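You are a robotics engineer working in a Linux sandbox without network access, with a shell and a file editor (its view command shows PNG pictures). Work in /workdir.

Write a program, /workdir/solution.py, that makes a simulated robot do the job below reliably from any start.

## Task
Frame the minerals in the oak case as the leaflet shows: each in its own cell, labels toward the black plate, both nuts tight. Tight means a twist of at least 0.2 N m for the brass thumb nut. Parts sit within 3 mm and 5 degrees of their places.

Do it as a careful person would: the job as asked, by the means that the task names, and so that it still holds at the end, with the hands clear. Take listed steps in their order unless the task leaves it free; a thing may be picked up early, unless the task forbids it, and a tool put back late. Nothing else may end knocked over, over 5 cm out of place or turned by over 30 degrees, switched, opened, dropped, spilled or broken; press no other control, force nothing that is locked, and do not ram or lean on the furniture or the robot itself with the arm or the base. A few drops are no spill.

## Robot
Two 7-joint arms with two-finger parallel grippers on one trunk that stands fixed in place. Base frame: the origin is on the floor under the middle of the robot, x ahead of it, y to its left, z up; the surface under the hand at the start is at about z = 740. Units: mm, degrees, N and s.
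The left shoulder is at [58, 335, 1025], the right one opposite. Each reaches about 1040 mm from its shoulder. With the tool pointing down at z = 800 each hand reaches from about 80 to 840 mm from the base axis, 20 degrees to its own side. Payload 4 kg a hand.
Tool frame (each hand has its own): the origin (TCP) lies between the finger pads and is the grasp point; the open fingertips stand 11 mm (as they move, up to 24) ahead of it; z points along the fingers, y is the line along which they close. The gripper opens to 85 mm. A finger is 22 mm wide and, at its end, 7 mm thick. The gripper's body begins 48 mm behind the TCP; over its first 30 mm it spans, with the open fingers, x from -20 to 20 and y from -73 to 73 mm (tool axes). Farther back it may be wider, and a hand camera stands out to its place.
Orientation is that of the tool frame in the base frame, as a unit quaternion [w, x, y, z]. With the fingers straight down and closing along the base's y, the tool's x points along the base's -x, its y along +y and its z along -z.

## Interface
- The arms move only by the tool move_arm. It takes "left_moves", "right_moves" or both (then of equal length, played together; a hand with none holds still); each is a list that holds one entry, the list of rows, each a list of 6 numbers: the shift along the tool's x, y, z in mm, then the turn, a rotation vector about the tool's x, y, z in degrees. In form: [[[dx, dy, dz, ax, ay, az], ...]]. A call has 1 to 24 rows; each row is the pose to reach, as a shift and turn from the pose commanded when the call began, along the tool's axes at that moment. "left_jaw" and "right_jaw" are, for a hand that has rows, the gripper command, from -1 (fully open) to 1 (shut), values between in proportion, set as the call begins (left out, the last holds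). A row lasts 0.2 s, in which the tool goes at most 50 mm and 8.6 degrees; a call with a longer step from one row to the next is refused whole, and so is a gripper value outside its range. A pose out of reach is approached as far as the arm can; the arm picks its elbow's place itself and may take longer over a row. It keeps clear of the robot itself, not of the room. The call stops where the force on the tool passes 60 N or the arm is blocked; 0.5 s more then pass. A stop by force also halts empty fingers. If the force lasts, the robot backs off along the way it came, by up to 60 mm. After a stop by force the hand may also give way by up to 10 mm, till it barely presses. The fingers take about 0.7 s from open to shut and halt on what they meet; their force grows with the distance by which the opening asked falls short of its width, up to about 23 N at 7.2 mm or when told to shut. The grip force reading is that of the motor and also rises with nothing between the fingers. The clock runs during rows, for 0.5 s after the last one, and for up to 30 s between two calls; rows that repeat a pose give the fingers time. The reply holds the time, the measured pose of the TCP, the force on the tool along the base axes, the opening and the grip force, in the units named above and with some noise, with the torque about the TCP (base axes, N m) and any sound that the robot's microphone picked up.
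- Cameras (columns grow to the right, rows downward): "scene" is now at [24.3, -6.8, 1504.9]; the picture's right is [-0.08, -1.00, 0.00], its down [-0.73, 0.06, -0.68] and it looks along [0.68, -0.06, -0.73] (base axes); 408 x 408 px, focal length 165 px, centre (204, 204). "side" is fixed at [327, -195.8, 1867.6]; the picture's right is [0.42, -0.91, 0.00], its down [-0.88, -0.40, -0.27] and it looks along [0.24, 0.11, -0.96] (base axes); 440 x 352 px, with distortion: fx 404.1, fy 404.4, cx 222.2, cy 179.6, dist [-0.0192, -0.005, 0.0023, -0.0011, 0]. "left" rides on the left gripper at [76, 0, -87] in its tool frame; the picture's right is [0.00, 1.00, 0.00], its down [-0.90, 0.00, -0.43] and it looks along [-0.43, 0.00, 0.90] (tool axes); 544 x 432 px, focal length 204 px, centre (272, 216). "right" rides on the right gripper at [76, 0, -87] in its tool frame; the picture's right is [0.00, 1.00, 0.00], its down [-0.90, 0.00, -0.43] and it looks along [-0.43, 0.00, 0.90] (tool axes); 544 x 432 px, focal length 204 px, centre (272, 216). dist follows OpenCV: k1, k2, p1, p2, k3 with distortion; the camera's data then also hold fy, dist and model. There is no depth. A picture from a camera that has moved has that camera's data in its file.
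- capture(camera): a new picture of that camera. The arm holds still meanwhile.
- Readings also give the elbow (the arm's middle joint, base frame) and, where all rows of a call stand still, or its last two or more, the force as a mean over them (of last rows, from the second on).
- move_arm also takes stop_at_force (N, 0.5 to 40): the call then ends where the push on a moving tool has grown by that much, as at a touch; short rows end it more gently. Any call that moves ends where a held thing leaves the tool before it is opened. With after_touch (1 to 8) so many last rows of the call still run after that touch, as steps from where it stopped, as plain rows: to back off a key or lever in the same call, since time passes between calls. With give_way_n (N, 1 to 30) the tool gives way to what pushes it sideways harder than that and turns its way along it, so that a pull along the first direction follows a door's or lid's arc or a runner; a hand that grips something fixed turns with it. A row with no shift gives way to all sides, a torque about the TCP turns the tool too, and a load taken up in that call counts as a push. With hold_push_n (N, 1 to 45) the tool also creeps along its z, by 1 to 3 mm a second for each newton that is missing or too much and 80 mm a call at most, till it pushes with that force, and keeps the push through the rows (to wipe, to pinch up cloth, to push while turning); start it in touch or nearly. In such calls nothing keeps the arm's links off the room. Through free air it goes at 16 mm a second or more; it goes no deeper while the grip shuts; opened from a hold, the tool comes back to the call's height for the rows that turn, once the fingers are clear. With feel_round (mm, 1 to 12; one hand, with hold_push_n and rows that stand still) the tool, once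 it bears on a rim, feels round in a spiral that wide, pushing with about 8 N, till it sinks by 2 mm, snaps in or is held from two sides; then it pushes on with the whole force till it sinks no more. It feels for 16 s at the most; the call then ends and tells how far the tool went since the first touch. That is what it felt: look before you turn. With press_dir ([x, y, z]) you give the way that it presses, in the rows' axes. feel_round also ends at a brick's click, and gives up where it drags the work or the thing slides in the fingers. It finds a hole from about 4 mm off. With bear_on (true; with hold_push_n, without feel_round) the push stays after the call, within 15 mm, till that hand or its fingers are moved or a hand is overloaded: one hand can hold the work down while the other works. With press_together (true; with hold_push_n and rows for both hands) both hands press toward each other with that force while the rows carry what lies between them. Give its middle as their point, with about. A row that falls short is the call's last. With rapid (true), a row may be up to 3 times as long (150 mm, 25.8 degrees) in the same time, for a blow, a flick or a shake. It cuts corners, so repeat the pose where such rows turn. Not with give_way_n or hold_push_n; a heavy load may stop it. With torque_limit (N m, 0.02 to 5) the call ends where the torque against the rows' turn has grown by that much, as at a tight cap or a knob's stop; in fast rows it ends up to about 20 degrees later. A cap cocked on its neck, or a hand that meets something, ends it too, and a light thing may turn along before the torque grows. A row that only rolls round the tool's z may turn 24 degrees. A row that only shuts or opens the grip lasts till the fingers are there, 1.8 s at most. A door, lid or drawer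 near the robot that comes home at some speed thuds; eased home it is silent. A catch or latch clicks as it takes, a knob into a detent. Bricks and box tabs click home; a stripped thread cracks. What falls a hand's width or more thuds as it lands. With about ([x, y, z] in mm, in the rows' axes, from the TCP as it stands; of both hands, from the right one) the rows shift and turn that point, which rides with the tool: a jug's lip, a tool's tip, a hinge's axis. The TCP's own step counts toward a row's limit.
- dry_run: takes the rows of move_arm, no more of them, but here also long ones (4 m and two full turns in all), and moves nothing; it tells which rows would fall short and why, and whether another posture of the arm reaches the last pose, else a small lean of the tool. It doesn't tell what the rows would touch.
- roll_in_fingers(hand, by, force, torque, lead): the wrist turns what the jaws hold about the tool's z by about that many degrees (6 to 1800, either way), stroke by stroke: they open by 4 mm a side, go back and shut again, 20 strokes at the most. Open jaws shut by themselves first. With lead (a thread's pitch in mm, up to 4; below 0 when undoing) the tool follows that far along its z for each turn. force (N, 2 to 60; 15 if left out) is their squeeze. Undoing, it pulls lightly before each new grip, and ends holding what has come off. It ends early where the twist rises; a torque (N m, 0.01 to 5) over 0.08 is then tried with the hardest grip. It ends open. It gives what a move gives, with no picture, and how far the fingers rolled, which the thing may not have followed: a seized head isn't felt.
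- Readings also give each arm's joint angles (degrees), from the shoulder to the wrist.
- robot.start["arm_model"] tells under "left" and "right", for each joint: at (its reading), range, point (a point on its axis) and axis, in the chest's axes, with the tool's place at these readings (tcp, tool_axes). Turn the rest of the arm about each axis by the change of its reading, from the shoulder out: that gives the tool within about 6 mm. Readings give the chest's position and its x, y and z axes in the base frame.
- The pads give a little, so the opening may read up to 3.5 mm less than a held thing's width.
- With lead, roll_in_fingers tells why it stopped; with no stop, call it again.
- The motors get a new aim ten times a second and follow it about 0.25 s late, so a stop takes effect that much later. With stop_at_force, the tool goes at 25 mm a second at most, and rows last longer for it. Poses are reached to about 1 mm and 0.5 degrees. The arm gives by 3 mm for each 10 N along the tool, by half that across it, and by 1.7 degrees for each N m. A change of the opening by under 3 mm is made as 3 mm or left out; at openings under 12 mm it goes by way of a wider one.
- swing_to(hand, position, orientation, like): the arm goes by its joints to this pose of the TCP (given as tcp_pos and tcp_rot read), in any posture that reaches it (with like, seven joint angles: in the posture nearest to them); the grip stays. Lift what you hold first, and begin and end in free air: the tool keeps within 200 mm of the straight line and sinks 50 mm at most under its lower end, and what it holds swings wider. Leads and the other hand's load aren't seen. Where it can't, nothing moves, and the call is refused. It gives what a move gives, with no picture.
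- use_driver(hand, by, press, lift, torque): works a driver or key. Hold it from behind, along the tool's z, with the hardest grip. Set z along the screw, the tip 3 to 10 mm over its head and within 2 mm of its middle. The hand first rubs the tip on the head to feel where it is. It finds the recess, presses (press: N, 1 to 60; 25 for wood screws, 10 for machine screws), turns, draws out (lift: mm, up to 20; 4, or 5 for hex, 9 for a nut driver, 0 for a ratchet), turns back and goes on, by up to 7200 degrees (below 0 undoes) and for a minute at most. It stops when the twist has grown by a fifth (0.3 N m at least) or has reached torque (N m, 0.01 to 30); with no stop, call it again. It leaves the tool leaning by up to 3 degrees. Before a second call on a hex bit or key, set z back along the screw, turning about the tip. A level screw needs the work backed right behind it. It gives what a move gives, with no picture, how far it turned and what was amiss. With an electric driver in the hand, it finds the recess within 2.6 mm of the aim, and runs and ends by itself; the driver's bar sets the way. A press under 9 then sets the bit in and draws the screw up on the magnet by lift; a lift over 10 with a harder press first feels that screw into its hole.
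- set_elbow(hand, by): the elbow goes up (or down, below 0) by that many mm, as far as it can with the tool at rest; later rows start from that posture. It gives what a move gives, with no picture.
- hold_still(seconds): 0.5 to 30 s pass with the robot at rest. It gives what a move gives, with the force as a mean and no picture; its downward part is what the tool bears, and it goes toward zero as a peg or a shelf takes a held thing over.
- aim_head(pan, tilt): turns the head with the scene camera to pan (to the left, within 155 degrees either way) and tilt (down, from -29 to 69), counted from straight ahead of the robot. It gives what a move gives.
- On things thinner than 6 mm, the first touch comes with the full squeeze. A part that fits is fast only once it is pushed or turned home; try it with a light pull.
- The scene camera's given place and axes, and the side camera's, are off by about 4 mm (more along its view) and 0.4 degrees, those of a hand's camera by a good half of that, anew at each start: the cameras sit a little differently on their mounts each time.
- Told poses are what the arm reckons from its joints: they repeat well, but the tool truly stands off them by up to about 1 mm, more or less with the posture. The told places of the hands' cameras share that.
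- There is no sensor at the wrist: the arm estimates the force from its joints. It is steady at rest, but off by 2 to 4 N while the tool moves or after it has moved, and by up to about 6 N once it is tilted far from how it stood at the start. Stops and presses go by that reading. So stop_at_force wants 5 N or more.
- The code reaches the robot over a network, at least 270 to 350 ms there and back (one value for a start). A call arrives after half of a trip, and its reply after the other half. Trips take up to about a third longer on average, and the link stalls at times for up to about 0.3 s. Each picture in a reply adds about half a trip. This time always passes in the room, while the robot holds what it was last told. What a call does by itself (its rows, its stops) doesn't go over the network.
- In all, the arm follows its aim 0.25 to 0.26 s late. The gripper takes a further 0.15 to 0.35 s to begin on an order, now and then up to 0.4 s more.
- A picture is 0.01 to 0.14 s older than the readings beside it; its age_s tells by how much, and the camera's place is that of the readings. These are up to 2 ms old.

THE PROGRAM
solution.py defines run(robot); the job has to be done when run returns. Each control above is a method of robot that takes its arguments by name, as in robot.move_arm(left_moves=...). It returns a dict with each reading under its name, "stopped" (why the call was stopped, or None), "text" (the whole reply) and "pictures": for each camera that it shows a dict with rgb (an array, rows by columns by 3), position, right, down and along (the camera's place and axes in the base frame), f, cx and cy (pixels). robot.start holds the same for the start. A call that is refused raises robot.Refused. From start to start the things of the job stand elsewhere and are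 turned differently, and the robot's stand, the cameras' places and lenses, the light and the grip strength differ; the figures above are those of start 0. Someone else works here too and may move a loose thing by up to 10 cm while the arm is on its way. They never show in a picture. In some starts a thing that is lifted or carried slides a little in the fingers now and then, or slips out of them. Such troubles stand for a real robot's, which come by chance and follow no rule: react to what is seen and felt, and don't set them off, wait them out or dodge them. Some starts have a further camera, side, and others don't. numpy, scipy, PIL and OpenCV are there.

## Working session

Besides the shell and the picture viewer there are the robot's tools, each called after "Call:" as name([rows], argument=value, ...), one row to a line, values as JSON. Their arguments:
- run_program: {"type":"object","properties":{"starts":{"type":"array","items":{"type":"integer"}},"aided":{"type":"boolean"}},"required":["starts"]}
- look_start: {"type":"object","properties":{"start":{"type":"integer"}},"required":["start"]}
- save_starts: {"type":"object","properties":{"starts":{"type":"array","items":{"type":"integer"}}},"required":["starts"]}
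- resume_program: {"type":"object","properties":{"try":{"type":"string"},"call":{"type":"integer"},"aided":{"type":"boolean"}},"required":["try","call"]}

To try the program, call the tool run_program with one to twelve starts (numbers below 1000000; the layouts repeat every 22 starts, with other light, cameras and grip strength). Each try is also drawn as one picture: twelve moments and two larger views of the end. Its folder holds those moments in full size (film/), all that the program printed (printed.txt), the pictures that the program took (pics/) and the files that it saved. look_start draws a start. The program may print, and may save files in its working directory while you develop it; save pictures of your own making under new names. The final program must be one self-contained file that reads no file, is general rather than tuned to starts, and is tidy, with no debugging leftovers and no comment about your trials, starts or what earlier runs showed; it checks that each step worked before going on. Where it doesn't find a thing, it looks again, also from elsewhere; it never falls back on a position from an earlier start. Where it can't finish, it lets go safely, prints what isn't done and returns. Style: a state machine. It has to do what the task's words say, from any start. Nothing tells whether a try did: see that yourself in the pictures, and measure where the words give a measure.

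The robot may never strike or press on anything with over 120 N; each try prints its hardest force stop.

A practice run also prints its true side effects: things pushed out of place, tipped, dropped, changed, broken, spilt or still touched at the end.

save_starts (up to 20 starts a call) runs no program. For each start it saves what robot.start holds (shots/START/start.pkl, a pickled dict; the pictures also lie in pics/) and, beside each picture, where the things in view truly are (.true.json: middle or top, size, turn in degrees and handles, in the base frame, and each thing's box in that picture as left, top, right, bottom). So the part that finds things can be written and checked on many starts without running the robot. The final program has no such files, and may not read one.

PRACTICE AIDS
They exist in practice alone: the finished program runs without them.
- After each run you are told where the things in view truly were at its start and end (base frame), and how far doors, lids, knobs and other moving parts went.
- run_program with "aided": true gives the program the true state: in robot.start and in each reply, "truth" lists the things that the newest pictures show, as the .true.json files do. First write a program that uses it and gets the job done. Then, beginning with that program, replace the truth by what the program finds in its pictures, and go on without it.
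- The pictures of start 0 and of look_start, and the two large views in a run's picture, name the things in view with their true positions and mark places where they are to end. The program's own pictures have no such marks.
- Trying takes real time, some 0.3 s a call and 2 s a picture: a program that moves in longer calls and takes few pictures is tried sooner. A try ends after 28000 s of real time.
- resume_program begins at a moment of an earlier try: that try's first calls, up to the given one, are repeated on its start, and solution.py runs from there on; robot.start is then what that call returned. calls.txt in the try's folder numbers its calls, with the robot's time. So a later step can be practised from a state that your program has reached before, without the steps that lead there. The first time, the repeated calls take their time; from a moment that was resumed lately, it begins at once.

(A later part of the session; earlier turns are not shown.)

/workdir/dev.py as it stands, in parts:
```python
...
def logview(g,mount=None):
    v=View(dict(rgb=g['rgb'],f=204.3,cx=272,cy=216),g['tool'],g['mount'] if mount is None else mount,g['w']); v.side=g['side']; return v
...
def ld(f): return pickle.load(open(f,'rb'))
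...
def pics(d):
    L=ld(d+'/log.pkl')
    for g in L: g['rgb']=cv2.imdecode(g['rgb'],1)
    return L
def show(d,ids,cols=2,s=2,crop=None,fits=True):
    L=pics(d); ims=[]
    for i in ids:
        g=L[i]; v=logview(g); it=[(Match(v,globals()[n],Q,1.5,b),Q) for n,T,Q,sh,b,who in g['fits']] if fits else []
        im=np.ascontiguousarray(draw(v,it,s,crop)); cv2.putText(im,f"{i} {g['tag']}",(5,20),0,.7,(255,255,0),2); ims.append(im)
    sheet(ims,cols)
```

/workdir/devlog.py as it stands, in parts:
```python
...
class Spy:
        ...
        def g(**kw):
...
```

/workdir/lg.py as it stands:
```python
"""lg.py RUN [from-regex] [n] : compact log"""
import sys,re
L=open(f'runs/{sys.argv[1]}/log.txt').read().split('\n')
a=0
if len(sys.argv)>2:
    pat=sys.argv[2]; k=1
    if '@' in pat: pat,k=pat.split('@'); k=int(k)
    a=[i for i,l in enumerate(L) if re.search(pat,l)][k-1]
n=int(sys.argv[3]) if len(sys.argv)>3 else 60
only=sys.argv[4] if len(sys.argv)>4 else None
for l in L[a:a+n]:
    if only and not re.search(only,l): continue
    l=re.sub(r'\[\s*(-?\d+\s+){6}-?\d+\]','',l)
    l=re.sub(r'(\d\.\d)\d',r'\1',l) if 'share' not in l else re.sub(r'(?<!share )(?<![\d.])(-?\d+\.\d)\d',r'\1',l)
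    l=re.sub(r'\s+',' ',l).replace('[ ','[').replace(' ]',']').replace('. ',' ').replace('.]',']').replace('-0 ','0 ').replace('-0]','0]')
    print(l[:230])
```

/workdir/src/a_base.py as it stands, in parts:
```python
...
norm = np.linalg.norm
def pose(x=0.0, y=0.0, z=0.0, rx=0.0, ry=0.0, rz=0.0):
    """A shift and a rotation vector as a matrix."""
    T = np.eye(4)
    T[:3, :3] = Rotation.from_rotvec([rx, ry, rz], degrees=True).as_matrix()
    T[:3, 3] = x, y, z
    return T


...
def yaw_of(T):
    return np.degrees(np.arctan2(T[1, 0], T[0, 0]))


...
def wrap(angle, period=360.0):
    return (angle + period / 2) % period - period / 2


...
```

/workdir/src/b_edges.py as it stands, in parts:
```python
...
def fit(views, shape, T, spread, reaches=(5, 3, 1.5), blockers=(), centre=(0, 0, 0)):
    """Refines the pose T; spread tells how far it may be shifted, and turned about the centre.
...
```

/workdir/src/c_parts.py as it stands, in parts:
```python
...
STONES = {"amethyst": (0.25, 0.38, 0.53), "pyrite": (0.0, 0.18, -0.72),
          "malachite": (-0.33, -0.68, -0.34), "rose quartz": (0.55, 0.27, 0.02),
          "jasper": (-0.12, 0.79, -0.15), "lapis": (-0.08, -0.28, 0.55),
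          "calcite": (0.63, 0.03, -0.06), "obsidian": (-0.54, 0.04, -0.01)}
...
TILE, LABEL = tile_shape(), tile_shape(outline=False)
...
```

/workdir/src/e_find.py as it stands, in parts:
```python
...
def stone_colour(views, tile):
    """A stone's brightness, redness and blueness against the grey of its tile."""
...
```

Call:
run_program(starts=[1,2,7,9,10,15,16,17,18,19,20,21], aided=true)

```text
start 1: the program ran to its end; ended at 1371 s after 462 calls; force stops 0; side effects: none; picture: runs/042_start1/film.png
truly, at the start (base frame, mm): oak specimen case middle [546.0, -33.0, 784.0], turned -92.0 degrees; long divider middle [671.0, -37.0, 760.0], turned -92.0 degrees; short divider middle [731.0, 121.0, 760.0], turned -92.0 degrees; short divider middle [726.0, -39.0, 760.0], turned -92.0 degrees; short divider middle [721.0, -199.0, 760.0], turned -92.0 degrees; amethyst specimen middle [581.0, 367.0, 767.0], turned -89.0 degrees; pyrite specimen middle [488.0, 194.0, 766.0], turned -96.0 degrees; malachite specimen middle [667.0, 276.0, 766.0], turned -90.0 degrees; rose quartz specimen middle [494.0, 370.0, 767.0], turned -87.0 degrees; jasper specimen middle [576.0, 191.0, 766.0], turned -94.0 degrees; lapis specimen middle [664.0, 188.0, 766.0], turned -88.0 degrees; calcite specimen middle [491.0, 282.0, 767.0], turned -97.0 degrees; obsidian specimen middle [579.0, 279.0, 767.0], turned -91.0 degrees; glazed oak front middle [595.0, -380.0, 756.0], turned -2.0 degrees; brass thumb nut middle [504.0, -247.0, 756.0], turned -92.0 degrees; brass thumb nut middle [579.0, -249.0, 756.0], turned -92.0 degrees
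truly, at the end (base frame, mm): oak specimen case middle [546.0, -34.0, 784.0], turned -92.0 degrees; long divider middle [546.0, -34.0, 766.0], turned -92.0 degrees; short divider middle [548.0, 28.0, 766.0], turned -2.0 degrees; short divider middle [546.0, -34.0, 766.0], turned 178.0 degrees; short divider middle [544.0, -96.0, 766.0], turned 178.0 degrees; amethyst specimen middle [580.0, 58.0, 773.0], turned -91.0 degrees; pyrite specimen middle [578.0, -4.0, 772.0], turned -92.0 degrees; malachite specimen middle [577.0, -67.0, 772.0], turned -92.0 degrees; rose quartz specimen middle [574.0, -128.0, 773.0], turned -92.0 degrees; jasper specimen middle [518.0, 60.0, 772.0], turned -92.0 degrees; lapis specimen middle [517.0, -2.0, 772.0], turned -92.0 degrees; calcite specimen middle [515.0, -64.0, 773.0], turned -92.0 degrees; obsidian specimen middle [512.0, -126.0, 773.0], turned -92.0 degrees; glazed oak front middle [546.0, -34.0, 802.0], turned 88.0 degrees; brass thumb nut middle [550.0, 102.0, 816.0], turned -108.0 degrees; brass thumb nut middle [541.0, -170.0, 816.0], turned -110.0 degrees
The case is filled and closed, and both nuts are tight.
calls 462, pictures 111, 2092 s real, tries [1, 1, 1, 1, 1, 1, 1, 1, 1, 1, 1, 1, 1, 1, 1] surveys 1

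start 2: the program ran to its end; ended at 1900 s after 585 calls; force stops 0; side effects: none; picture: runs/042_start2/film.png
truly, at the start (base frame, mm): oak specimen case middle [641.0, 111.0, 784.0], turned -81.0 degrees; long divider middle [764.0, 131.0, 760.0], turned -81.0 degrees; short divider middle [793.0, 297.0, 760.0], turned -81.0 degrees; short divider middle [818.0, 139.0, 760.0], turned -81.0 degrees; short divider middle [843.0, -19.0, 760.0], turned -81.0 degrees; amethyst specimen middle [601.0, 511.0, 767.0], turned -78.0 degrees; pyrite specimen middle [541.0, 323.0, 766.0], turned -85.0 degrees; malachite specimen middle [701.0, 438.0, 766.0], turned -79.0 degrees; rose quartz specimen middle [514.0, 497.0, 767.0], turned -76.0 degrees; jasper specimen middle [628.0, 337.0, 766.0], turned -83.0 degrees; lapis specimen middle [715.0, 351.0, 766.0], turned -77.0 degrees; calcite specimen middle [527.0, 410.0, 767.0], turned -86.0 degrees; obsidian specimen middle [614.0, 424.0, 767.0], turned -80.0 degrees; glazed oak front middle [754.0, -220.0, 756.0], turned 9.0 degrees; brass thumb nut middle [640.0, -107.0, 756.0], turned -81.0 degrees; brass thumb nut middle [714.0, -95.0, 756.0], turned -81.0 degrees
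truly, at the end (base frame, mm): oak specimen case middle [641.0, 111.0, 784.0], turned -81.0 degrees; long divider middle [641.0, 111.0, 766.0], turned -81.0 degrees; short divider middle [632.0, 172.0, 766.0], turned 9.0 degrees; short divider middle [641.0, 111.0, 766.0], turned 9.0 degrees; short divider middle [651.0, 49.0, 766.0], turned 9.0 degrees; amethyst specimen middle [657.0, 207.0, 773.0], turned -80.0 degrees; pyrite specimen middle [667.0, 146.0, 772.0], turned -81.0 degrees; malachite specimen middle [675.0, 85.0, 772.0], turned -81.0 degrees; rose quartz specimen middle [615.0, 75.0, 773.0], turned -81.0 degrees; jasper specimen middle [596.0, 198.0, 772.0], turned -81.0 degrees; lapis specimen middle [606.0, 137.0, 772.0], turned -81.0 degrees; calcite specimen middle [686.0, 24.0, 773.0], turned -81.0 degrees; obsidian specimen middle [625.0, 14.0, 773.0], turned -81.0 degrees; glazed oak front middle [641.0, 112.0, 802.0], turned 99.0 degrees; brass thumb nut middle [620.0, 245.0, 816.0], turned -83.0 degrees; brass thumb nut middle [662.0, -23.0, 816.0], turned -77.0 degrees
The obsidian slipped out of the fingers.
The case is filled and closed, and both nuts are tight.
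calls 585, pictures 155, 2813 s real, tries [1, 1, 1, 1, 1, 1, 3, 1, 1, 1, 1, 2, 1, 2, 1] surveys 4

start 7: the program ran to its end; ended at 1381 s after 459 calls; force stops 0; side effects: none; picture: runs/042_start7/film.png
truly, at the start (base frame, mm): oak specimen case middle [556.0, -62.0, 784.0], turned -86.0 degrees; long divider middle [681.0, -53.0, 760.0], turned -86.0 degrees; short divider middle [724.0, 110.0, 760.0], turned -86.0 degrees; short divider middle [736.0, -49.0, 760.0], turned -86.0 degrees; short divider middle [748.0, -209.0, 760.0], turned -86.0 degrees; amethyst specimen middle [550.0, 339.0, 767.0], turned -83.0 degrees; pyrite specimen middle [475.0, 158.0, 766.0], turned -90.0 degrees; malachite specimen middle [644.0, 258.0, 766.0], turned -84.0 degrees; rose quartz specimen middle [462.0, 333.0, 767.0], turned -81.0 degrees; jasper specimen middle [563.0, 164.0, 766.0], turned -88.0 degrees; lapis specimen middle [651.0, 170.0, 766.0], turned -82.0 degrees; calcite specimen middle [469.0, 245.0, 767.0], turned -91.0 degrees; obsidian specimen middle [557.0, 252.0, 767.0], turned -85.0 degrees; glazed oak front middle [641.0, -402.0, 756.0], turned 4.0 degrees; brass thumb nut middle [537.0, -279.0, 756.0], turned -86.0 degrees; brass thumb nut middle [612.0, -274.0, 756.0], turned -86.0 degrees
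truly, at the end (base frame, mm): oak specimen case middle [556.0, -63.0, 784.0], turned -86.0 degrees; long divider middle [556.0, -63.0, 766.0], turned -86.0 degrees; short divider middle [551.0, -1.0, 766.0], turned 4.0 degrees; short divider middle [556.0, -63.0, 766.0], turned 4.0 degrees; short divider middle [561.0, -124.0, 766.0], turned -176.0 degrees; amethyst specimen middle [581.0, 32.0, 773.0], turned -86.0 degrees; pyrite specimen middle [586.0, -30.0, 772.0], turned -86.0 degrees; malachite specimen middle [591.0, -92.0, 772.0], turned -86.0 degrees; rose quartz specimen middle [594.0, -153.0, 773.0], turned -86.0 degrees; jasper specimen middle [520.0, 28.0, 772.0], turned -86.0 degrees; lapis specimen middle [524.0, -33.0, 772.0], turned -86.0 degrees; calcite specimen middle [528.0, -96.0, 773.0], turned -86.0 degrees; obsidian specimen middle [533.0, -158.0, 773.0], turned -86.0 degrees; glazed oak front middle [556.0, -62.0, 802.0], turned 94.0 degrees; brass thumb nut middle [547.0, 73.0, 816.0], turned -98.0 degrees; brass thumb nut middle [566.0, -198.0, 816.0], turned -101.0 degrees
The case is filled and closed, and both nuts are tight.
calls 459, pictures 112, 2177 s real, tries [1, 1, 1, 1, 1, 1, 1, 1, 1, 1, 1, 1, 1, 1, 1] surveys 1

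start 9: the program ran to its end; ended at 1508 s after 484 calls; force stops 0; side effects: none; picture: runs/042_start9/film.png
truly, at the start (base frame, mm): oak specimen case middle [606.0, -47.0, 784.0], turned -92.0 degrees; long divider middle [731.0, -51.0, 760.0], turned -92.0 degrees; short divider middle [790.0, 107.0, 760.0], turned -92.0 degrees; short divider middle [786.0, -53.0, 760.0], turned -92.0 degrees; short divider middle [781.0, -213.0, 760.0], turned -92.0 degrees; amethyst specimen middle [641.0, 353.0, 767.0], turned -89.0 degrees; pyrite specimen middle [547.0, 179.0, 766.0], turned -96.0 degrees; malachite specimen middle [726.0, 262.0, 766.0], turned -90.0 degrees; rose quartz specimen middle [553.0, 355.0, 767.0], turned -87.0 degrees; jasper specimen middle [635.0, 177.0, 766.0], turned -94.0 degrees; lapis specimen middle [723.0, 174.0, 766.0], turned -88.0 degrees; calcite specimen middle [550.0, 267.0, 767.0], turned -97.0 degrees; obsidian specimen middle [638.0, 265.0, 767.0], turned -91.0 degrees; glazed oak front middle [655.0, -394.0, 756.0], turned -2.0 degrees; brass thumb nut middle [564.0, -261.0, 756.0], turned -92.0 degrees; brass thumb nut middle [639.0, -264.0, 756.0], turned -92.0 degrees
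truly, at the end (base frame, mm): oak specimen case middle [606.0, -47.0, 784.0], turned -92.0 degrees; long divider middle [606.0, -47.0, 766.0], turned -92.0 degrees; short divider middle [606.0, -47.0, 766.0], turned -2.0 degrees; short divider middle [604.0, -109.0, 766.0], turned 178.0 degrees; short divider middle [608.0, 15.0, 766.0], turned 178.0 degrees; amethyst specimen middle [641.0, 45.0, 773.0], turned -91.0 degrees; pyrite specimen middle [639.0, -17.0, 772.0], turned -92.0 degrees; malachite specimen middle [637.0, -80.0, 772.0], turned -92.0 degrees; rose quartz specimen middle [635.0, -141.0, 773.0], turned -92.0 degrees; jasper specimen middle [579.0, 47.0, 772.0], turned -92.0 degrees; lapis specimen middle [577.0, -14.0, 772.0], turned -92.0 degrees; calcite specimen middle [575.0, -77.0, 773.0], turned -92.0 degrees; obsidian specimen middle [572.0, -139.0, 773.0], turned -92.0 degrees; glazed oak front middle [607.0, -47.0, 802.0], turned 88.0 degrees; brass thumb nut middle [611.0, 89.0, 816.0], turned -110.0 degrees; brass thumb nut middle [601.0, -183.0, 816.0], turned -114.0 degrees
The case is filled and closed, and both nuts are tight.
calls 484, pictures 124, 2310 s real, tries [1, 1, 1, 1, 1, 2, 1, 1, 1, 1, 1, 1, 1, 1, 1] surveys 2

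start 10: the program ran to its end; ended at 1476 s after 480 calls; force stops 0; side effects: none; picture: runs/042_start10/film.png
truly, at the start (base frame, mm): oak specimen case middle [580.0, 38.0, 784.0], turned -83.0 degrees; long divider middle [704.0, 54.0, 760.0], turned -83.0 degrees; short divider middle [738.0, 220.0, 760.0], turned -83.0 degrees; short divider middle [758.0, 61.0, 760.0], turned -83.0 degrees; short divider middle [779.0, -98.0, 760.0], turned -83.0 degrees; amethyst specimen middle [551.0, 439.0, 767.0], turned -80.0 degrees; pyrite specimen middle [487.0, 253.0, 766.0], turned -87.0 degrees; malachite specimen middle [650.0, 363.0, 766.0], turned -81.0 degrees; rose quartz specimen middle [464.0, 427.0, 767.0], turned -78.0 degrees; jasper specimen middle [574.0, 264.0, 766.0], turned -85.0 degrees; lapis specimen middle [661.0, 275.0, 766.0], turned -79.0 degrees; calcite specimen middle [475.0, 340.0, 767.0], turned -88.0 degrees; obsidian specimen middle [563.0, 351.0, 767.0], turned -82.0 degrees; glazed oak front middle [684.0, -297.0, 756.0], turned 7.0 degrees; brass thumb nut middle [573.0, -180.0, 756.0], turned -83.0 degrees; brass thumb nut middle [647.0, -170.0, 756.0], turned -83.0 degrees
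truly, at the end (base frame, mm): oak specimen case middle [579.0, 37.0, 784.0], turned -83.0 degrees; long divider middle [580.0, 37.0, 766.0], turned -83.0 degrees; short divider middle [572.0, 99.0, 766.0], turned 7.0 degrees; short divider middle [579.0, 37.0, 766.0], turned 7.0 degrees; short divider middle [587.0, -24.0, 766.0], turned 7.0 degrees; amethyst specimen middle [600.0, 132.0, 773.0], turned -83.0 degrees; pyrite specimen middle [607.0, 71.0, 772.0], turned -82.0 degrees; malachite specimen middle [615.0, 10.0, 772.0], turned -83.0 degrees; rose quartz specimen middle [623.0, -52.0, 773.0], turned -83.0 degrees; jasper specimen middle [538.0, 124.0, 772.0], turned -82.0 degrees; lapis specimen middle [545.0, 63.0, 772.0], turned -82.0 degrees; calcite specimen middle [554.0, 1.0, 773.0], turned -83.0 degrees; obsidian specimen middle [562.0, -60.0, 773.0], turned -83.0 degrees; glazed oak front middle [579.0, 36.0, 802.0], turned 97.0 degrees; brass thumb nut middle [562.0, 172.0, 816.0], turned -88.0 degrees; brass thumb nut middle [597.0, -98.0, 816.0], turned -89.0 degrees
The case is filled and closed, and both nuts are tight.
calls 480, pictures 114, 2338 s real, tries [1, 1, 1, 1, 1, 1, 1, 1, 1, 1, 1, 1, 1, 1, 1] surveys 1

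start 15: the program ran to its end; ended at 1349 s after 442 calls; force stops 0; side effects: none; picture: runs/042_start15/film.png
truly, at the start (base frame, mm): oak specimen case middle [561.0, -51.0, 784.0], turned -93.0 degrees; long divider middle [686.0, -59.0, 760.0], turned -93.0 degrees; short divider middle [751.0, 98.0, 760.0], turned -93.0 degrees; short divider middle [741.0, -62.0, 760.0], turned -93.0 degrees; short divider middle [731.0, -222.0, 760.0], turned -93.0 degrees; amethyst specimen middle [609.0, 348.0, 767.0], turned -90.0 degrees; pyrite specimen middle [510.0, 177.0, 766.0], turned -97.0 degrees; malachite specimen middle [691.0, 254.0, 766.0], turned -91.0 degrees; rose quartz specimen middle [521.0, 353.0, 767.0], turned -88.0 degrees; jasper specimen middle [598.0, 172.0, 766.0], turned -95.0 degrees; lapis specimen middle [686.0, 167.0, 766.0], turned -89.0 degrees; calcite specimen middle [515.0, 265.0, 767.0], turned -98.0 degrees; obsidian specimen middle [603.0, 260.0, 767.0], turned -92.0 degrees; glazed oak front middle [600.0, -399.0, 756.0], turned -3.0 degrees; brass thumb nut middle [513.0, -264.0, 756.0], turned -93.0 degrees; brass thumb nut middle [588.0, -268.0, 756.0], turned -93.0 degrees
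truly, at the end (base frame, mm): oak specimen case middle [561.0, -51.0, 784.0], turned -94.0 degrees; long divider middle [561.0, -51.0, 766.0], turned -94.0 degrees; short divider middle [565.0, 11.0, 766.0], turned -4.0 degrees; short divider middle [561.0, -52.0, 766.0], turned 176.0 degrees; short divider middle [557.0, -113.0, 766.0], turned 176.0 degrees; amethyst specimen middle [599.0, 39.0, 773.0], turned -93.0 degrees; pyrite specimen middle [595.0, -23.0, 772.0], turned -93.0 degrees; malachite specimen middle [590.0, -84.0, 772.0], turned -94.0 degrees; rose quartz specimen middle [587.0, -146.0, 773.0], turned -94.0 degrees; jasper specimen middle [537.0, 43.0, 772.0], turned -93.0 degrees; lapis specimen middle [533.0, -19.0, 772.0], turned -93.0 degrees; calcite specimen middle [529.0, -80.0, 773.0], turned -94.0 degrees; obsidian specimen middle [525.0, -142.0, 773.0], turned -94.0 degrees; glazed oak front middle [560.0, -51.0, 802.0], turned 86.0 degrees; brass thumb nut middle [570.0, 84.0, 816.0], turned -115.0 degrees; brass thumb nut middle [552.0, -187.0, 816.0], turned -114.0 degrees
The case is filled and closed, and both nuts are tight.
calls 442, pictures 112, 2137 s real, tries [1, 1, 1, 1, 1, 1, 1, 1, 1, 1, 1, 1, 1, 1, 1] surveys 1

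start 16: the program ran to its end; ended at 1348 s after 442 calls; force stops 0; side effects: none; picture: runs/042_start16/film.png
truly, at the start (base frame, mm): oak specimen case middle [576.0, -52.0, 784.0], turned -101.0 degrees; long divider middle [698.0, -76.0, 760.0], turned -101.0 degrees; short divider middle [783.0, 70.0, 760.0], turned -101.0 degrees; short divider middle [752.0, -87.0, 760.0], turned -101.0 degrees; short divider middle [721.0, -244.0, 760.0], turned -101.0 degrees; amethyst specimen middle [677.0, 337.0, 767.0], turned -98.0 degrees; pyrite specimen middle [556.0, 182.0, 766.0], turned -105.0 degrees; malachite specimen middle [746.0, 233.0, 766.0], turned -99.0 degrees; rose quartz specimen middle [590.0, 354.0, 767.0], turned -96.0 degrees; jasper specimen middle [642.0, 164.0, 766.0], turned -103.0 degrees; lapis specimen middle [729.0, 147.0, 766.0], turned -97.0 degrees; calcite specimen middle [573.0, 268.0, 767.0], turned -106.0 degrees; obsidian specimen middle [660.0, 251.0, 767.0], turned -100.0 degrees; glazed oak front middle [567.0, -402.0, 756.0], turned -11.0 degrees; brass thumb nut middle [499.0, -256.0, 756.0], turned -101.0 degrees; brass thumb nut middle [573.0, -270.0, 756.0], turned -101.0 degrees
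truly, at the end (base frame, mm): oak specimen case middle [575.0, -52.0, 784.0], turned -101.0 degrees; long divider middle [576.0, -52.0, 766.0], turned -101.0 degrees; short divider middle [588.0, 9.0, 766.0], turned 169.0 degrees; short divider middle [575.0, -52.0, 766.0], turned 169.0 degrees; short divider middle [563.0, -112.0, 766.0], turned 169.0 degrees; amethyst specimen middle [624.0, 33.0, 773.0], turned -101.0 degrees; pyrite specimen middle [612.0, -28.0, 772.0], turned -101.0 degrees; malachite specimen middle [600.0, -88.0, 772.0], turned -101.0 degrees; rose quartz specimen middle [587.0, -149.0, 773.0], turned -102.0 degrees; jasper specimen middle [564.0, 45.0, 772.0], turned -101.0 degrees; lapis specimen middle [551.0, -15.0, 772.0], turned -101.0 degrees; calcite specimen middle [540.0, -76.0, 773.0], turned -102.0 degrees; obsidian specimen middle [527.0, -138.0, 773.0], turned -101.0 degrees; glazed oak front middle [575.0, -52.0, 802.0], turned 79.0 degrees; brass thumb nut middle [602.0, 81.0, 816.0], turned -130.0 degrees; brass thumb nut middle [549.0, -185.0, 816.0], turned -126.0 degrees
The case is filled and closed, and both nuts are tight.
calls 442, pictures 110, 2163 s real, tries [1, 1, 1, 1, 1, 1, 1, 1, 1, 1, 1, 1, 1, 1, 1] surveys 1

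start 17: the program ran to its end; ended at 1756 s after 576 calls; force stops 0; side effects: none; picture: runs/042_start17/film.png
truly, at the start (base frame, mm): oak specimen case middle [587.0, -118.0, 784.0], turned -91.0 degrees; long divider middle [712.0, -122.0, 760.0], turned -91.0 degrees; short divider middle [771.0, 37.0, 760.0], turned -91.0 degrees; short divider middle [767.0, -123.0, 760.0], turned -91.0 degrees; short divider middle [763.0, -283.0, 760.0], turned -91.0 degrees; amethyst specimen middle [621.0, 282.0, 767.0], turned -88.0 degrees; pyrite specimen middle [528.0, 108.0, 766.0], turned -95.0 degrees; malachite specimen middle [706.0, 192.0, 766.0], turned -89.0 degrees; rose quartz specimen middle [533.0, 284.0, 767.0], turned -86.0 degrees; jasper specimen middle [616.0, 106.0, 766.0], turned -93.0 degrees; lapis specimen middle [704.0, 104.0, 766.0], turned -87.0 degrees; calcite specimen middle [530.0, 196.0, 767.0], turned -96.0 degrees; obsidian specimen middle [618.0, 194.0, 767.0], turned -90.0 degrees; glazed oak front middle [638.0, -465.0, 756.0], turned -1.0 degrees; brass thumb nut middle [547.0, -332.0, 756.0], turned -91.0 degrees; brass thumb nut middle [622.0, -334.0, 756.0], turned -91.0 degrees
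truly, at the end (base frame, mm): oak specimen case middle [587.0, -118.0, 784.0], turned -92.0 degrees; long divider middle [587.0, -118.0, 766.0], turned -92.0 degrees; short divider middle [589.0, -55.0, 766.0], turned 178.0 degrees; short divider middle [587.0, -118.0, 766.0], turned 178.0 degrees; short divider middle [585.0, -179.0, 766.0], turned 178.0 degrees; amethyst specimen middle [622.0, -25.0, 773.0], turned -92.0 degrees; pyrite specimen middle [620.0, -87.0, 772.0], turned -91.0 degrees; malachite specimen middle [617.0, -149.0, 772.0], turned -92.0 degrees; rose quartz specimen middle [616.0, -211.0, 773.0], turned -92.0 degrees; jasper specimen middle [560.0, -24.0, 772.0], turned -91.0 degrees; lapis specimen middle [558.0, -86.0, 772.0], turned -92.0 degrees; calcite specimen middle [556.0, -147.0, 773.0], turned -92.0 degrees; obsidian specimen middle [554.0, -210.0, 773.0], turned -92.0 degrees; glazed oak front middle [587.0, -117.0, 802.0], turned 88.0 degrees; brass thumb nut middle [591.0, 18.0, 816.0], turned -106.0 degrees; brass thumb nut middle [584.0, -253.0, 816.0], turned -109.0 degrees
The short divider slipped out of the fingers.
The case is filled and closed, and both nuts are tight.
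calls 576, pictures 137, 2653 s real, tries [1, 1, 1, 3, 1, 1, 1, 2, 1, 1, 1, 1, 1, 1, 1] surveys 3

start 18: the program ran to its end; ended at 1493 s after 488 calls; force stops 0; side effects: none; picture: runs/042_start18/film.png
truly, at the start (base frame, mm): oak specimen case middle [530.0, -116.0, 784.0], turned -100.0 degrees; long divider middle [653.0, -138.0, 760.0], turned -100.0 degrees; short divider middle [735.0, 10.0, 760.0], turned -100.0 degrees; short divider middle [707.0, -147.0, 760.0], turned -100.0 degrees; short divider middle [680.0, -305.0, 760.0], turned -100.0 degrees; amethyst specimen middle [622.0, 275.0, 767.0], turned -97.0 degrees; pyrite specimen middle [505.0, 117.0, 766.0], turned -104.0 degrees; malachite specimen middle [693.0, 173.0, 766.0], turned -98.0 degrees; rose quartz specimen middle [535.0, 290.0, 767.0], turned -95.0 degrees; jasper specimen middle [592.0, 102.0, 766.0], turned -102.0 degrees; lapis specimen middle [678.0, 86.0, 766.0], turned -96.0 degrees; calcite specimen middle [520.0, 203.0, 767.0], turned -105.0 degrees; obsidian specimen middle [607.0, 188.0, 767.0], turned -99.0 degrees; glazed oak front middle [530.0, -466.0, 756.0], turned -10.0 degrees; brass thumb nut middle [459.0, -322.0, 756.0], turned -100.0 degrees; brass thumb nut middle [533.0, -335.0, 756.0], turned -100.0 degrees
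truly, at the end (base frame, mm): oak specimen case middle [530.0, -116.0, 784.0], turned -100.0 degrees; long divider middle [530.0, -116.0, 766.0], turned -100.0 degrees; short divider middle [542.0, -55.0, 766.0], turned 170.0 degrees; short divider middle [530.0, -116.0, 766.0], turned 170.0 degrees; short divider middle [520.0, -176.0, 766.0], turned 170.0 degrees; amethyst specimen middle [578.0, -30.0, 773.0], turned -99.0 degrees; pyrite specimen middle [567.0, -90.0, 772.0], turned -100.0 degrees; malachite specimen middle [556.0, -151.0, 772.0], turned -100.0 degrees; rose quartz specimen middle [544.0, -211.0, 773.0], turned -100.0 degrees; jasper specimen middle [516.0, -19.0, 772.0], turned -99.0 degrees; lapis specimen middle [506.0, -80.0, 772.0], turned -100.0 degrees; calcite specimen middle [495.0, -141.0, 773.0], turned -101.0 degrees; obsidian specimen middle [484.0, -202.0, 773.0], turned -100.0 degrees; glazed oak front middle [531.0, -115.0, 802.0], turned 80.0 degrees; brass thumb nut middle [554.0, 18.0, 816.0], turned -123.0 degrees; brass thumb nut middle [507.0, -250.0, 816.0], turned -124.0 degrees
The case is filled and closed, and both nuts are tight.
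calls 488, pictures 110, 2388 s real, tries [1, 1, 1, 1, 1, 1, 1, 1, 1, 1, 1, 1, 1, 1, 1] surveys 1

start 19: the program ran to its end; ended at 1506 s after 485 calls; force stops 0; side effects: none; picture: runs/042_start19/film.png
truly, at the start (base frame, mm): oak specimen case middle [579.0, -140.0, 784.0], turned -90.0 degrees; long divider middle [704.0, -140.0, 760.0], turned -90.0 degrees; short divider middle [758.0, 20.0, 760.0], turned -90.0 degrees; short divider middle [759.0, -140.0, 760.0], turned -90.0 degrees; short divider middle [759.0, -300.0, 760.0], turned -90.0 degrees; amethyst specimen middle [600.0, 261.0, 767.0], turned -87.0 degrees; pyrite specimen middle [513.0, 85.0, 766.0], turned -94.0 degrees; malachite specimen middle [689.0, 173.0, 766.0], turned -88.0 degrees; rose quartz specimen middle [512.0, 261.0, 767.0], turned -85.0 degrees; jasper specimen middle [601.0, 85.0, 766.0], turned -92.0 degrees; lapis specimen middle [689.0, 85.0, 766.0], turned -86.0 degrees; calcite specimen middle [513.0, 173.0, 767.0], turned -95.0 degrees; obsidian specimen middle [601.0, 173.0, 767.0], turned -89.0 degrees; glazed oak front middle [640.0, -485.0, 756.0], turned 0.0 degrees; brass thumb nut middle [544.0, -355.0, 756.0], turned -90.0 degrees; brass thumb nut middle [619.0, -355.0, 756.0], turned -90.0 degrees
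truly, at the end (base frame, mm): oak specimen case middle [579.0, -140.0, 784.0], turned -90.0 degrees; long divider middle [579.0, -139.0, 766.0], turned -90.0 degrees; short divider middle [579.0, -77.0, 766.0], turned 0.0 degrees; short divider middle [579.0, -140.0, 766.0], turned -180.0 degrees; short divider middle [579.0, -202.0, 766.0], turned -180.0 degrees; amethyst specimen middle [610.0, -46.0, 773.0], turned -89.0 degrees; pyrite specimen middle [610.0, -108.0, 772.0], turned -90.0 degrees; malachite specimen middle [610.0, -170.0, 772.0], turned -90.0 degrees; rose quartz specimen middle [611.0, -233.0, 773.0], turned -90.0 degrees; jasper specimen middle [549.0, -46.0, 772.0], turned -90.0 degrees; lapis specimen middle [548.0, -108.0, 772.0], turned -90.0 degrees; calcite specimen middle [548.0, -170.0, 773.0], turned -90.0 degrees; obsidian specimen middle [549.0, -233.0, 773.0], turned -90.0 degrees; glazed oak front middle [579.0, -140.0, 802.0], turned 90.0 degrees; brass thumb nut middle [578.0, -4.0, 816.0], turned -107.0 degrees; brass thumb nut middle [579.0, -276.0, 816.0], turned -105.0 degrees
The case is filled and closed, and both nuts are tight.
calls 485, pictures 121, 2337 s real, tries [1, 1, 1, 1, 1, 1, 1, 1, 2, 1, 1, 1, 1, 1, 1] surveys 2

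start 20: the program ran to its end; ended at 1389 s after 458 calls; force stops 0; side effects: none; picture: runs/042_start20/film.png
truly, at the start (base frame, mm): oak specimen case middle [565.0, 28.0, 784.0], turned -84.0 degrees; long divider middle [689.0, 40.0, 760.0], turned -84.0 degrees; short divider middle [729.0, 204.0, 760.0], turned -84.0 degrees; short divider middle [744.0, 45.0, 760.0], turned -84.0 degrees; short divider middle [760.0, -114.0, 760.0], turned -84.0 degrees; amethyst specimen middle [549.0, 429.0, 767.0], turned -81.0 degrees; pyrite specimen middle [478.0, 245.0, 766.0], turned -88.0 degrees; malachite specimen middle [645.0, 350.0, 766.0], turned -82.0 degrees; rose quartz specimen middle [461.0, 420.0, 767.0], turned -79.0 degrees; jasper specimen middle [566.0, 254.0, 766.0], turned -86.0 degrees; lapis specimen middle [654.0, 262.0, 766.0], turned -80.0 degrees; calcite specimen middle [470.0, 333.0, 767.0], turned -89.0 degrees; obsidian specimen middle [557.0, 341.0, 767.0], turned -83.0 degrees; glazed oak front middle [658.0, -310.0, 756.0], turned 6.0 degrees; brass thumb nut middle [551.0, -190.0, 756.0], turned -84.0 degrees; brass thumb nut middle [626.0, -183.0, 756.0], turned -84.0 degrees
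truly, at the end (base frame, mm): oak specimen case middle [565.0, 28.0, 784.0], turned -85.0 degrees; long divider middle [565.0, 28.0, 766.0], turned -84.0 degrees; short divider middle [559.0, 90.0, 766.0], turned 5.0 degrees; short divider middle [565.0, 27.0, 766.0], turned 5.0 degrees; short divider middle [571.0, -34.0, 766.0], turned -175.0 degrees; amethyst specimen middle [588.0, 122.0, 773.0], turned -84.0 degrees; pyrite specimen middle [594.0, 61.0, 772.0], turned -85.0 degrees; malachite specimen middle [600.0, 0.0, 772.0], turned -85.0 degrees; rose quartz specimen middle [605.0, -63.0, 773.0], turned -84.0 degrees; jasper specimen middle [525.0, 118.0, 772.0], turned -84.0 degrees; lapis specimen middle [531.0, 55.0, 772.0], turned -84.0 degrees; calcite specimen middle [538.0, -7.0, 773.0], turned -85.0 degrees; obsidian specimen middle [543.0, -68.0, 773.0], turned -84.0 degrees; glazed oak front middle [565.0, 28.0, 802.0], turned 96.0 degrees; brass thumb nut middle [552.0, 163.0, 816.0], turned -92.0 degrees; brass thumb nut middle [578.0, -108.0, 816.0], turned -95.0 degrees
The case is filled and closed, and both nuts are tight.
calls 458, pictures 110, 2151 s real, tries [1, 1, 1, 1, 1, 1, 1, 1, 1, 1, 1, 1, 1, 1, 1] surveys 1

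start 21: the program ran to its end; ended at 1657 s after 541 calls; force stops 0; side effects: none; picture: runs/042_start21/film.png
truly, at the start (base frame, mm): oak specimen case middle [591.0, -118.0, 784.0], turned -95.0 degrees; long divider middle [715.0, -129.0, 760.0], turned -95.0 degrees; short divider middle [784.0, 26.0, 760.0], turned -95.0 degrees; short divider middle [770.0, -134.0, 760.0], turned -95.0 degrees; short divider middle [756.0, -293.0, 760.0], turned -95.0 degrees; amethyst specimen middle [649.0, 280.0, 767.0], turned -92.0 degrees; pyrite specimen middle [546.0, 112.0, 766.0], turned -99.0 degrees; malachite specimen middle [729.0, 184.0, 766.0], turned -93.0 degrees; rose quartz specimen middle [562.0, 288.0, 767.0], turned -90.0 degrees; jasper specimen middle [634.0, 104.0, 766.0], turned -97.0 degrees; lapis specimen middle [721.0, 97.0, 766.0], turned -91.0 degrees; calcite specimen middle [554.0, 200.0, 767.0], turned -100.0 degrees; obsidian specimen middle [642.0, 192.0, 767.0], turned -94.0 degrees; glazed oak front middle [620.0, -467.0, 756.0], turned -5.0 degrees; brass thumb nut middle [537.0, -329.0, 756.0], turned -95.0 degrees; brass thumb nut middle [611.0, -335.0, 756.0], turned -95.0 degrees
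truly, at the end (base frame, mm): oak specimen case middle [591.0, -117.0, 784.0], turned -95.0 degrees; long divider middle [591.0, -117.0, 766.0], turned -95.0 degrees; short divider middle [596.0, -56.0, 766.0], turned 175.0 degrees; short divider middle [590.0, -117.0, 766.0], turned 175.0 degrees; short divider middle [585.0, -179.0, 766.0], turned 175.0 degrees; amethyst specimen middle [631.0, -27.0, 773.0], turned -96.0 degrees; pyrite specimen middle [625.0, -89.0, 772.0], turned -95.0 degrees; malachite specimen middle [619.0, -150.0, 772.0], turned -96.0 degrees; rose quartz specimen middle [614.0, -212.0, 773.0], turned -96.0 degrees; jasper specimen middle [570.0, -21.0, 772.0], turned -95.0 degrees; lapis specimen middle [563.0, -83.0, 772.0], turned -95.0 degrees; calcite specimen middle [557.0, -145.0, 773.0], turned -95.0 degrees; obsidian specimen middle [551.0, -206.0, 773.0], turned -95.0 degrees; glazed oak front middle [591.0, -116.0, 802.0], turned 84.0 degrees; brass thumb nut middle [603.0, 18.0, 816.0], turned -110.0 degrees; brass thumb nut middle [578.0, -252.0, 816.0], turned -110.0 degrees
The case is filled and closed, and both nuts are tight.
calls 541, pictures 123, 2609 s real, tries [1, 1, 1, 1, 1, 1, 1, 3, 1, 1, 1, 1, 1, 1, 1] surveys 2
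```

```bash
cd /workdir; ls runs/042_start2 | head -20; python story.py $(ls runs | grep ^042) | grep -v "^<[a-z ]* [lr] FIT> OK$" | grep -v '^$' | grep -v "^survey <long  [lr] FIT> OK"; grep -E "^find_parts|^    (rose|calcite)" runs/042_start2/log.txt
```

```text
calls.txt
film
film.png
kept.pkl
log.pkl
log.txt
pics
printed.txt
solution.py
== 042_start1
== 042_start10
== 042_start15
== 042_start16
== 042_start17
<short l FIT> LEFT recover survey seek (p53 m365/1.00 [162 159 2] lean 88; err 0 tilt 90) 
  <short l PASS w22.0/34 lean 24>90 to -110 115> hand_over 
  <short r RESCUE w4/32 lean 15>15 to -30 -465> survey <short r FIT> OK
  <rose  l ASIDE w23/38 lean 0>0 to -61 195> <rose  r FIT> OK
== 042_start18
== 042_start19
<jaspe l FIT> recover survey <jaspe r FIT> OK
== 042_start2
<malac l FIT> recover survey seek (p69 m417/0.74 [111 313 -0] lean 1; err 0 tilt 0) 
  <malac l RESCUE w23/39 lean 1>0 to 105 314> survey <malac l FIT> OK
seek (p106 m492/0.78 [-65 401 1] lean 1; err 504 tilt 0) (p111 m453/0.77 [-65 401 1] lean 2; err 503 tilt 0) <calci l FIT> OK
<obsid l FIT> LEFT recover survey <obsid l FIT> OK
  <thumb r ASIDE w26.0/44 lean 0>0 to -75 -196> <thumb l FIT> OK
== 042_start20
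== 042_start21
  <rose  l ASIDE w23/38 lean 0>0 to -59 196> recover survey 
  <rose  l ASIDE w23/38 lean 0>0 to -59 196> <rose  r FIT> OK
== 042_start7
== 042_start9
survey <short r FIT> OK
<pyrit l FIT> draw_out 
  <pyrit l ASIDE w23/38 lean 0>0 to -60 209> <pyrit l FIT> OK
find_parts  [137s]
    rose quartz [513.19 497.48  13.98] 
    calcite [526.89 410.58   3.89] 
find_parts malachite [841s]
    rose quartz [513.17 497.33  13.81] 
    calcite [526.87 410.32   3.85] 
find_parts malachite [1044s]
    rose quartz [526.62 411.08   4.24] 
    calcite None 
find_parts obsidian [1606s]
```

```bash
cd /workdir && python lg.py 042_start2 '^approach malachite' 100 '^[a-z]|pic|^    [a-z]|PLAN|TOUCH' | cut -c1-150 | head -60; cat > t.py <<'E'
from dev import *
L=pics('runs/042_start2'); S=[i for i,g in enumerate(L) if g['tag'].startswith('survey')]; print(S)
show('runs/042_start2',[S[21],S[22],S[8]-1,S[13]],2,1)
E
python t.py
```

```text
approach malachite [785s]
 pic60 best TILE share 0.59 n 123 d [-0.1 0.8 0 0 0 0.8] at [699.9 437.8 748.6 100.7]
recover malachite [791s]
survey malachite [792s]
find_parts malachite [841s]
 malachite None 
 rose quartz [513.1 497.3 13.8] 
 jasper [627.6 337.2 6.9] 
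 lapis [714.7 351 12.9] 
 calcite [526.8 410.3 3.8] 
 obsidian [613.8 424.0 9.8] 
 glazed front [753.4 -220.3 98.9] 
 thumb nut [639.4 -106.8 0] 
 thumb nut [713.4 -95.1 0]
choose malachite [857s]
seek malachite [857s]
 pic69 locate TUMBLED_TILE merit 417 share 0.74 at [111 313 0] lean 1 TRUE err [0.0 -0.1 0.0] tilt 0
 pic69 locate TUMBLED_TILE merit 414 share 0.74 at [111 313 0] lean 1 TRUE err [0.0 -0.1 0.0] tilt 0
choose malachite [928s]
 PLAN malachite left aside RESCUE w 23/39 cost 2.9 tip [4 0 10.5] pitch 0 tilt 0 lean 1>0 to [105 314 0 0 0 0] yaw pick 11 put 9 slack 72 85
approach_fallen malachite [930s]
grasp malachite [964s]
lift malachite [970s]
carry malachite [974s]
set_aside malachite [977s]
release malachite [982s]
survey malachite [990s]
find_parts malachite [1044s]
 malachite [694.4 438.5 8.8] 
 rose quartz [526.6 411.0 4.2] 
 jasper [627.4 337.2 6.8] 
 lapis [714.4 351.0 12.9] 
 calcite None 
 obsidian [613.5 424.2 10.0] 
 glazed front [753.3 -220.2 99] 
 thumb nut [639.3 -106.5 0] 
 thumb nut [713.4 -94.8 0]
choose malachite [1059s]
 PLAN malachite left aside FIT w 23/38 cost -0.0 tip [4 0 10.5] pitch 0 tilt 0 lean 0>0 to [31 -31 6 0 0 0] yaw pick 9 put 9 slack 85 63
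approach malachite [1059s]
 pic82 best TILE share 0.83 n 123 d [-0.2 -0.1 0 0 0 0.2] at [694.3 438.4 748.6 9.0]
 pic83 approach TILE share 0.91 n 65 d [0.1 0.0 0 0 0 -0.2] at [694.4 438.4 748.6 8.8]
grasp malachite [1078s]
lift malachite [1083s]
 pic84 see_part TILE share 0.97 n 32 d [0.3 0.1 -0.0 0.0 0.1 -0.2] inhand [0.3 0.1 -0.4 0.0 0.1 -0.2] seat [73.5 345.7 -5.7 0.3 0.4 -0.2] TRUE tilt 0 
carry malachite [1087s]
[0, 1, 2, 3, 4, 5, 6, 7, 61, 62, 63, 64, 65, 66, 67, 68, 74, 75, 76, 77, 78, 79, 80, 81, 125, 126, 127, 128, 129, 130, 131, 132]
```

View /workdir/v/a.png

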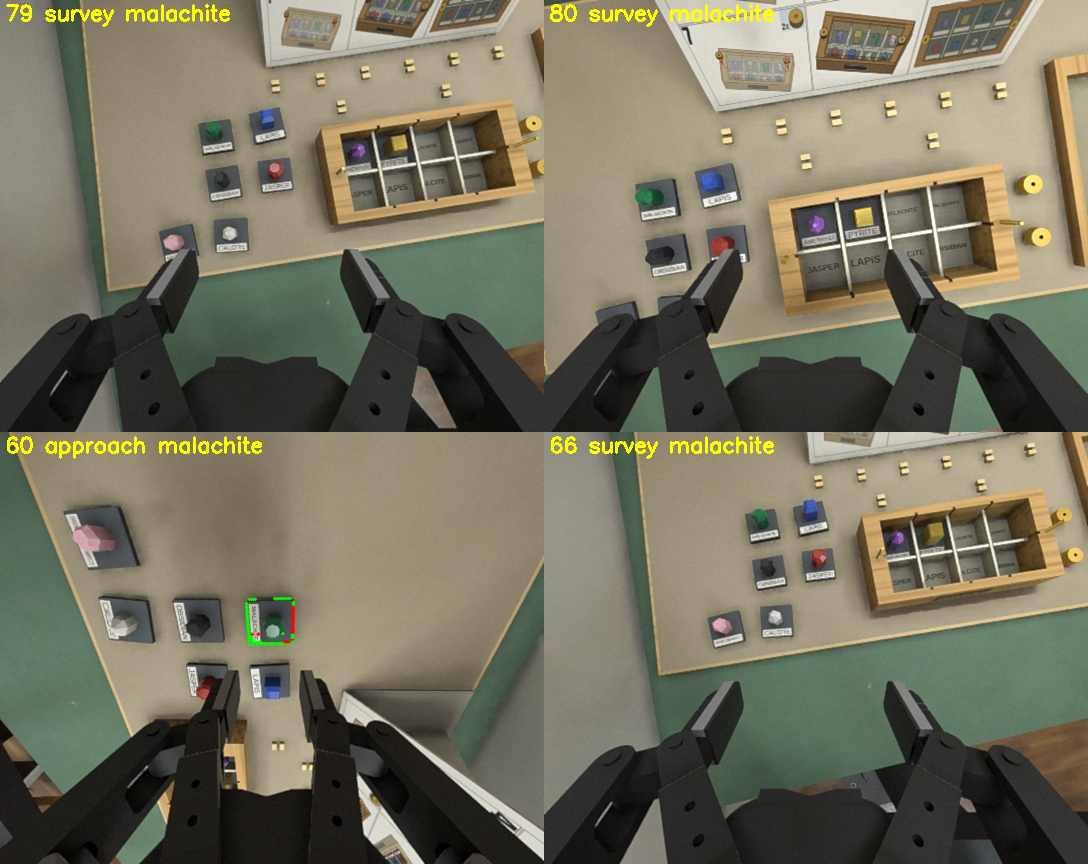

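```bash
cd /workdir && cat > tcol.py <<'E'
from dev import *
import sys
D=[]
for run in sorted(glob.glob('runs/04[12]*')+glob.glob('runs/032*')+glob.glob('runs/039*')):
    L=pics(run)
    for i,g in enumerate(L):
        if not g['tag'].startswith('approach '): continue
        for n,T,Q,sh,b,who in g['fits']:
            if n!='TILE' or sh<.55: continue
            t=min([t for t in g['truth'] if 'specimen' in t['name'] and 'case' not in t['name']],key=lambda t:norm(t['centre']-Q[:3,3]))
            D.append(dict(run=run[5:],i=i,who=who,name=t['name'][:-9],Q=Q,sh=sh,b=b,g={k:g[k] for k in('rgb','tool','mount','w','side')},dyaw=wrap(t['yaw']+90-yaw_of(Q))))
for d in D: d['g']['rgb']=cv2.imencode('.jpg',d['g']['rgb'],[1,95])[1]
pickle.dump(D,open('cols.pkl','wb')); print(len(D))
E
python tcol.py; ls -la cols.pkl; cat > t.py <<'E'
from dev import *
D=ld('cols.pkl')
for d in D: d['g']['rgb']=cv2.imdecode(d['g']['rgb'],1); d['v']=logview(d['g']); d['c']=stone_colour([d['v']],d['Q'])
for who in('best','approach'):
    print(who)
    for n in STONES:
        C=np.array([d['c'] for d in D if d['name']==n and d['who']==who and abs(d['dyaw'])<9]); ok=C[:,0]<8; C=C[ok]
        u=norm((C[:,None]-list(STONES.values()))*(.4,1,1),axis=2)
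        print(f'{n:12}',len(C),(~ok).sum(),np.median(C,0),C.min(0),C.max(0),'wrong',(u.argmin(1)!=list(STONES).index(n)).sum())
R=[]
for d in D:
    if d['who']=='best':
        s=[fit([d['v']],TILE,d['Q']@pose(rz=d['dyaw'].round(-1)+k),(3,3,0,0,0,3),blockers=d['b'])[1] for k in(0,90,180,270)]; R.append((s[0],max(s[1:])))
R=np.array(R); print(np.percentile(R,[0,5,50,95,100],axis=0).T,np.sort(R[:,0]-R[:,1])[:8])
E
python t.py
```

```text
417
-rw-r--r-- 1 agent agent 28698548 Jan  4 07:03 cols.pkl
best
amethyst     25 0 [0.35 0.45 0.56] [0.01 0.36 0.45] [0.42 0.51 0.63] wrong 0
pyrite       26 0 [-0.09  0.21 -0.83] [-0.15  0.17 -0.91] [-0.01  0.26 -0.77] wrong 0
malachite    26 0 [-0.22 -0.74 -0.42] [-0.31 -0.82 -0.48] [ 0.06 -0.41 -0.29] wrong 0
rose quartz  30 0 [ 0.68  0.29 -0.  ] [ 0.5   0.17 -0.07] [0.74 0.38 0.03] wrong 0
jasper       25 0 [-0.13  0.95 -0.18] [-0.2   0.9  -0.25] [-0.04  1.04 -0.16] wrong 0
lapis        25 0 [-0.02 -0.29  0.59] [-0.13 -0.32  0.52] [ 0.1  -0.21  0.65] wrong 0
calcite      28 0 [ 0.74  0.06 -0.09] [ 0.42  0.03 -0.12] [ 0.8   0.09 -0.06] wrong 0
obsidian     26 0 [-0.48  0.07 -0.04] [-0.58 -0.01 -0.12] [-0.39  0.11  0.01] wrong 0
approach
amethyst     23 0 [0.09 0.41 0.51] [-0.03  0.38  0.47] [0.18 0.46 0.61] wrong 0
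pyrite       26 0 [-0.15  0.21 -0.85] [-0.28  0.17 -0.91] [-0.03  0.26 -0.78] wrong 0
malachite    24 0 [-0.38 -0.69 -0.42] [-0.51 -0.8  -0.46] [-0.02 -0.49 -0.29] wrong 0
rose quartz  29 0 [0.59 0.3  0.  ] [ 0.33  0.25 -0.04] [0.68 0.35 0.05] wrong 0
jasper       24 0 [-0.23  0.89 -0.17] [-0.36  0.8  -0.22] [-0.14  0.93 -0.1 ] wrong 0
lapis        25 0 [-0.26 -0.24  0.54] [-0.37 -0.33  0.48] [ 0.   -0.19  0.59] wrong 0
calcite      28 0 [ 0.54  0.08 -0.11] [ 0.45  0.04 -0.15] [ 0.67  0.12 -0.06] wrong 0
obsidian     26 0 [-0.6   0.07 -0.04] [-0.67  0.   -0.13] [-0.48  0.15  0.02] wrong 0
[[0.59 0.74 0.84 1.   1.  ]
 [0.48 0.55 0.66 0.79 0.87]] [-0.02  0.01  0.03  0.03  0.04  0.05  0.05  0.06]
```

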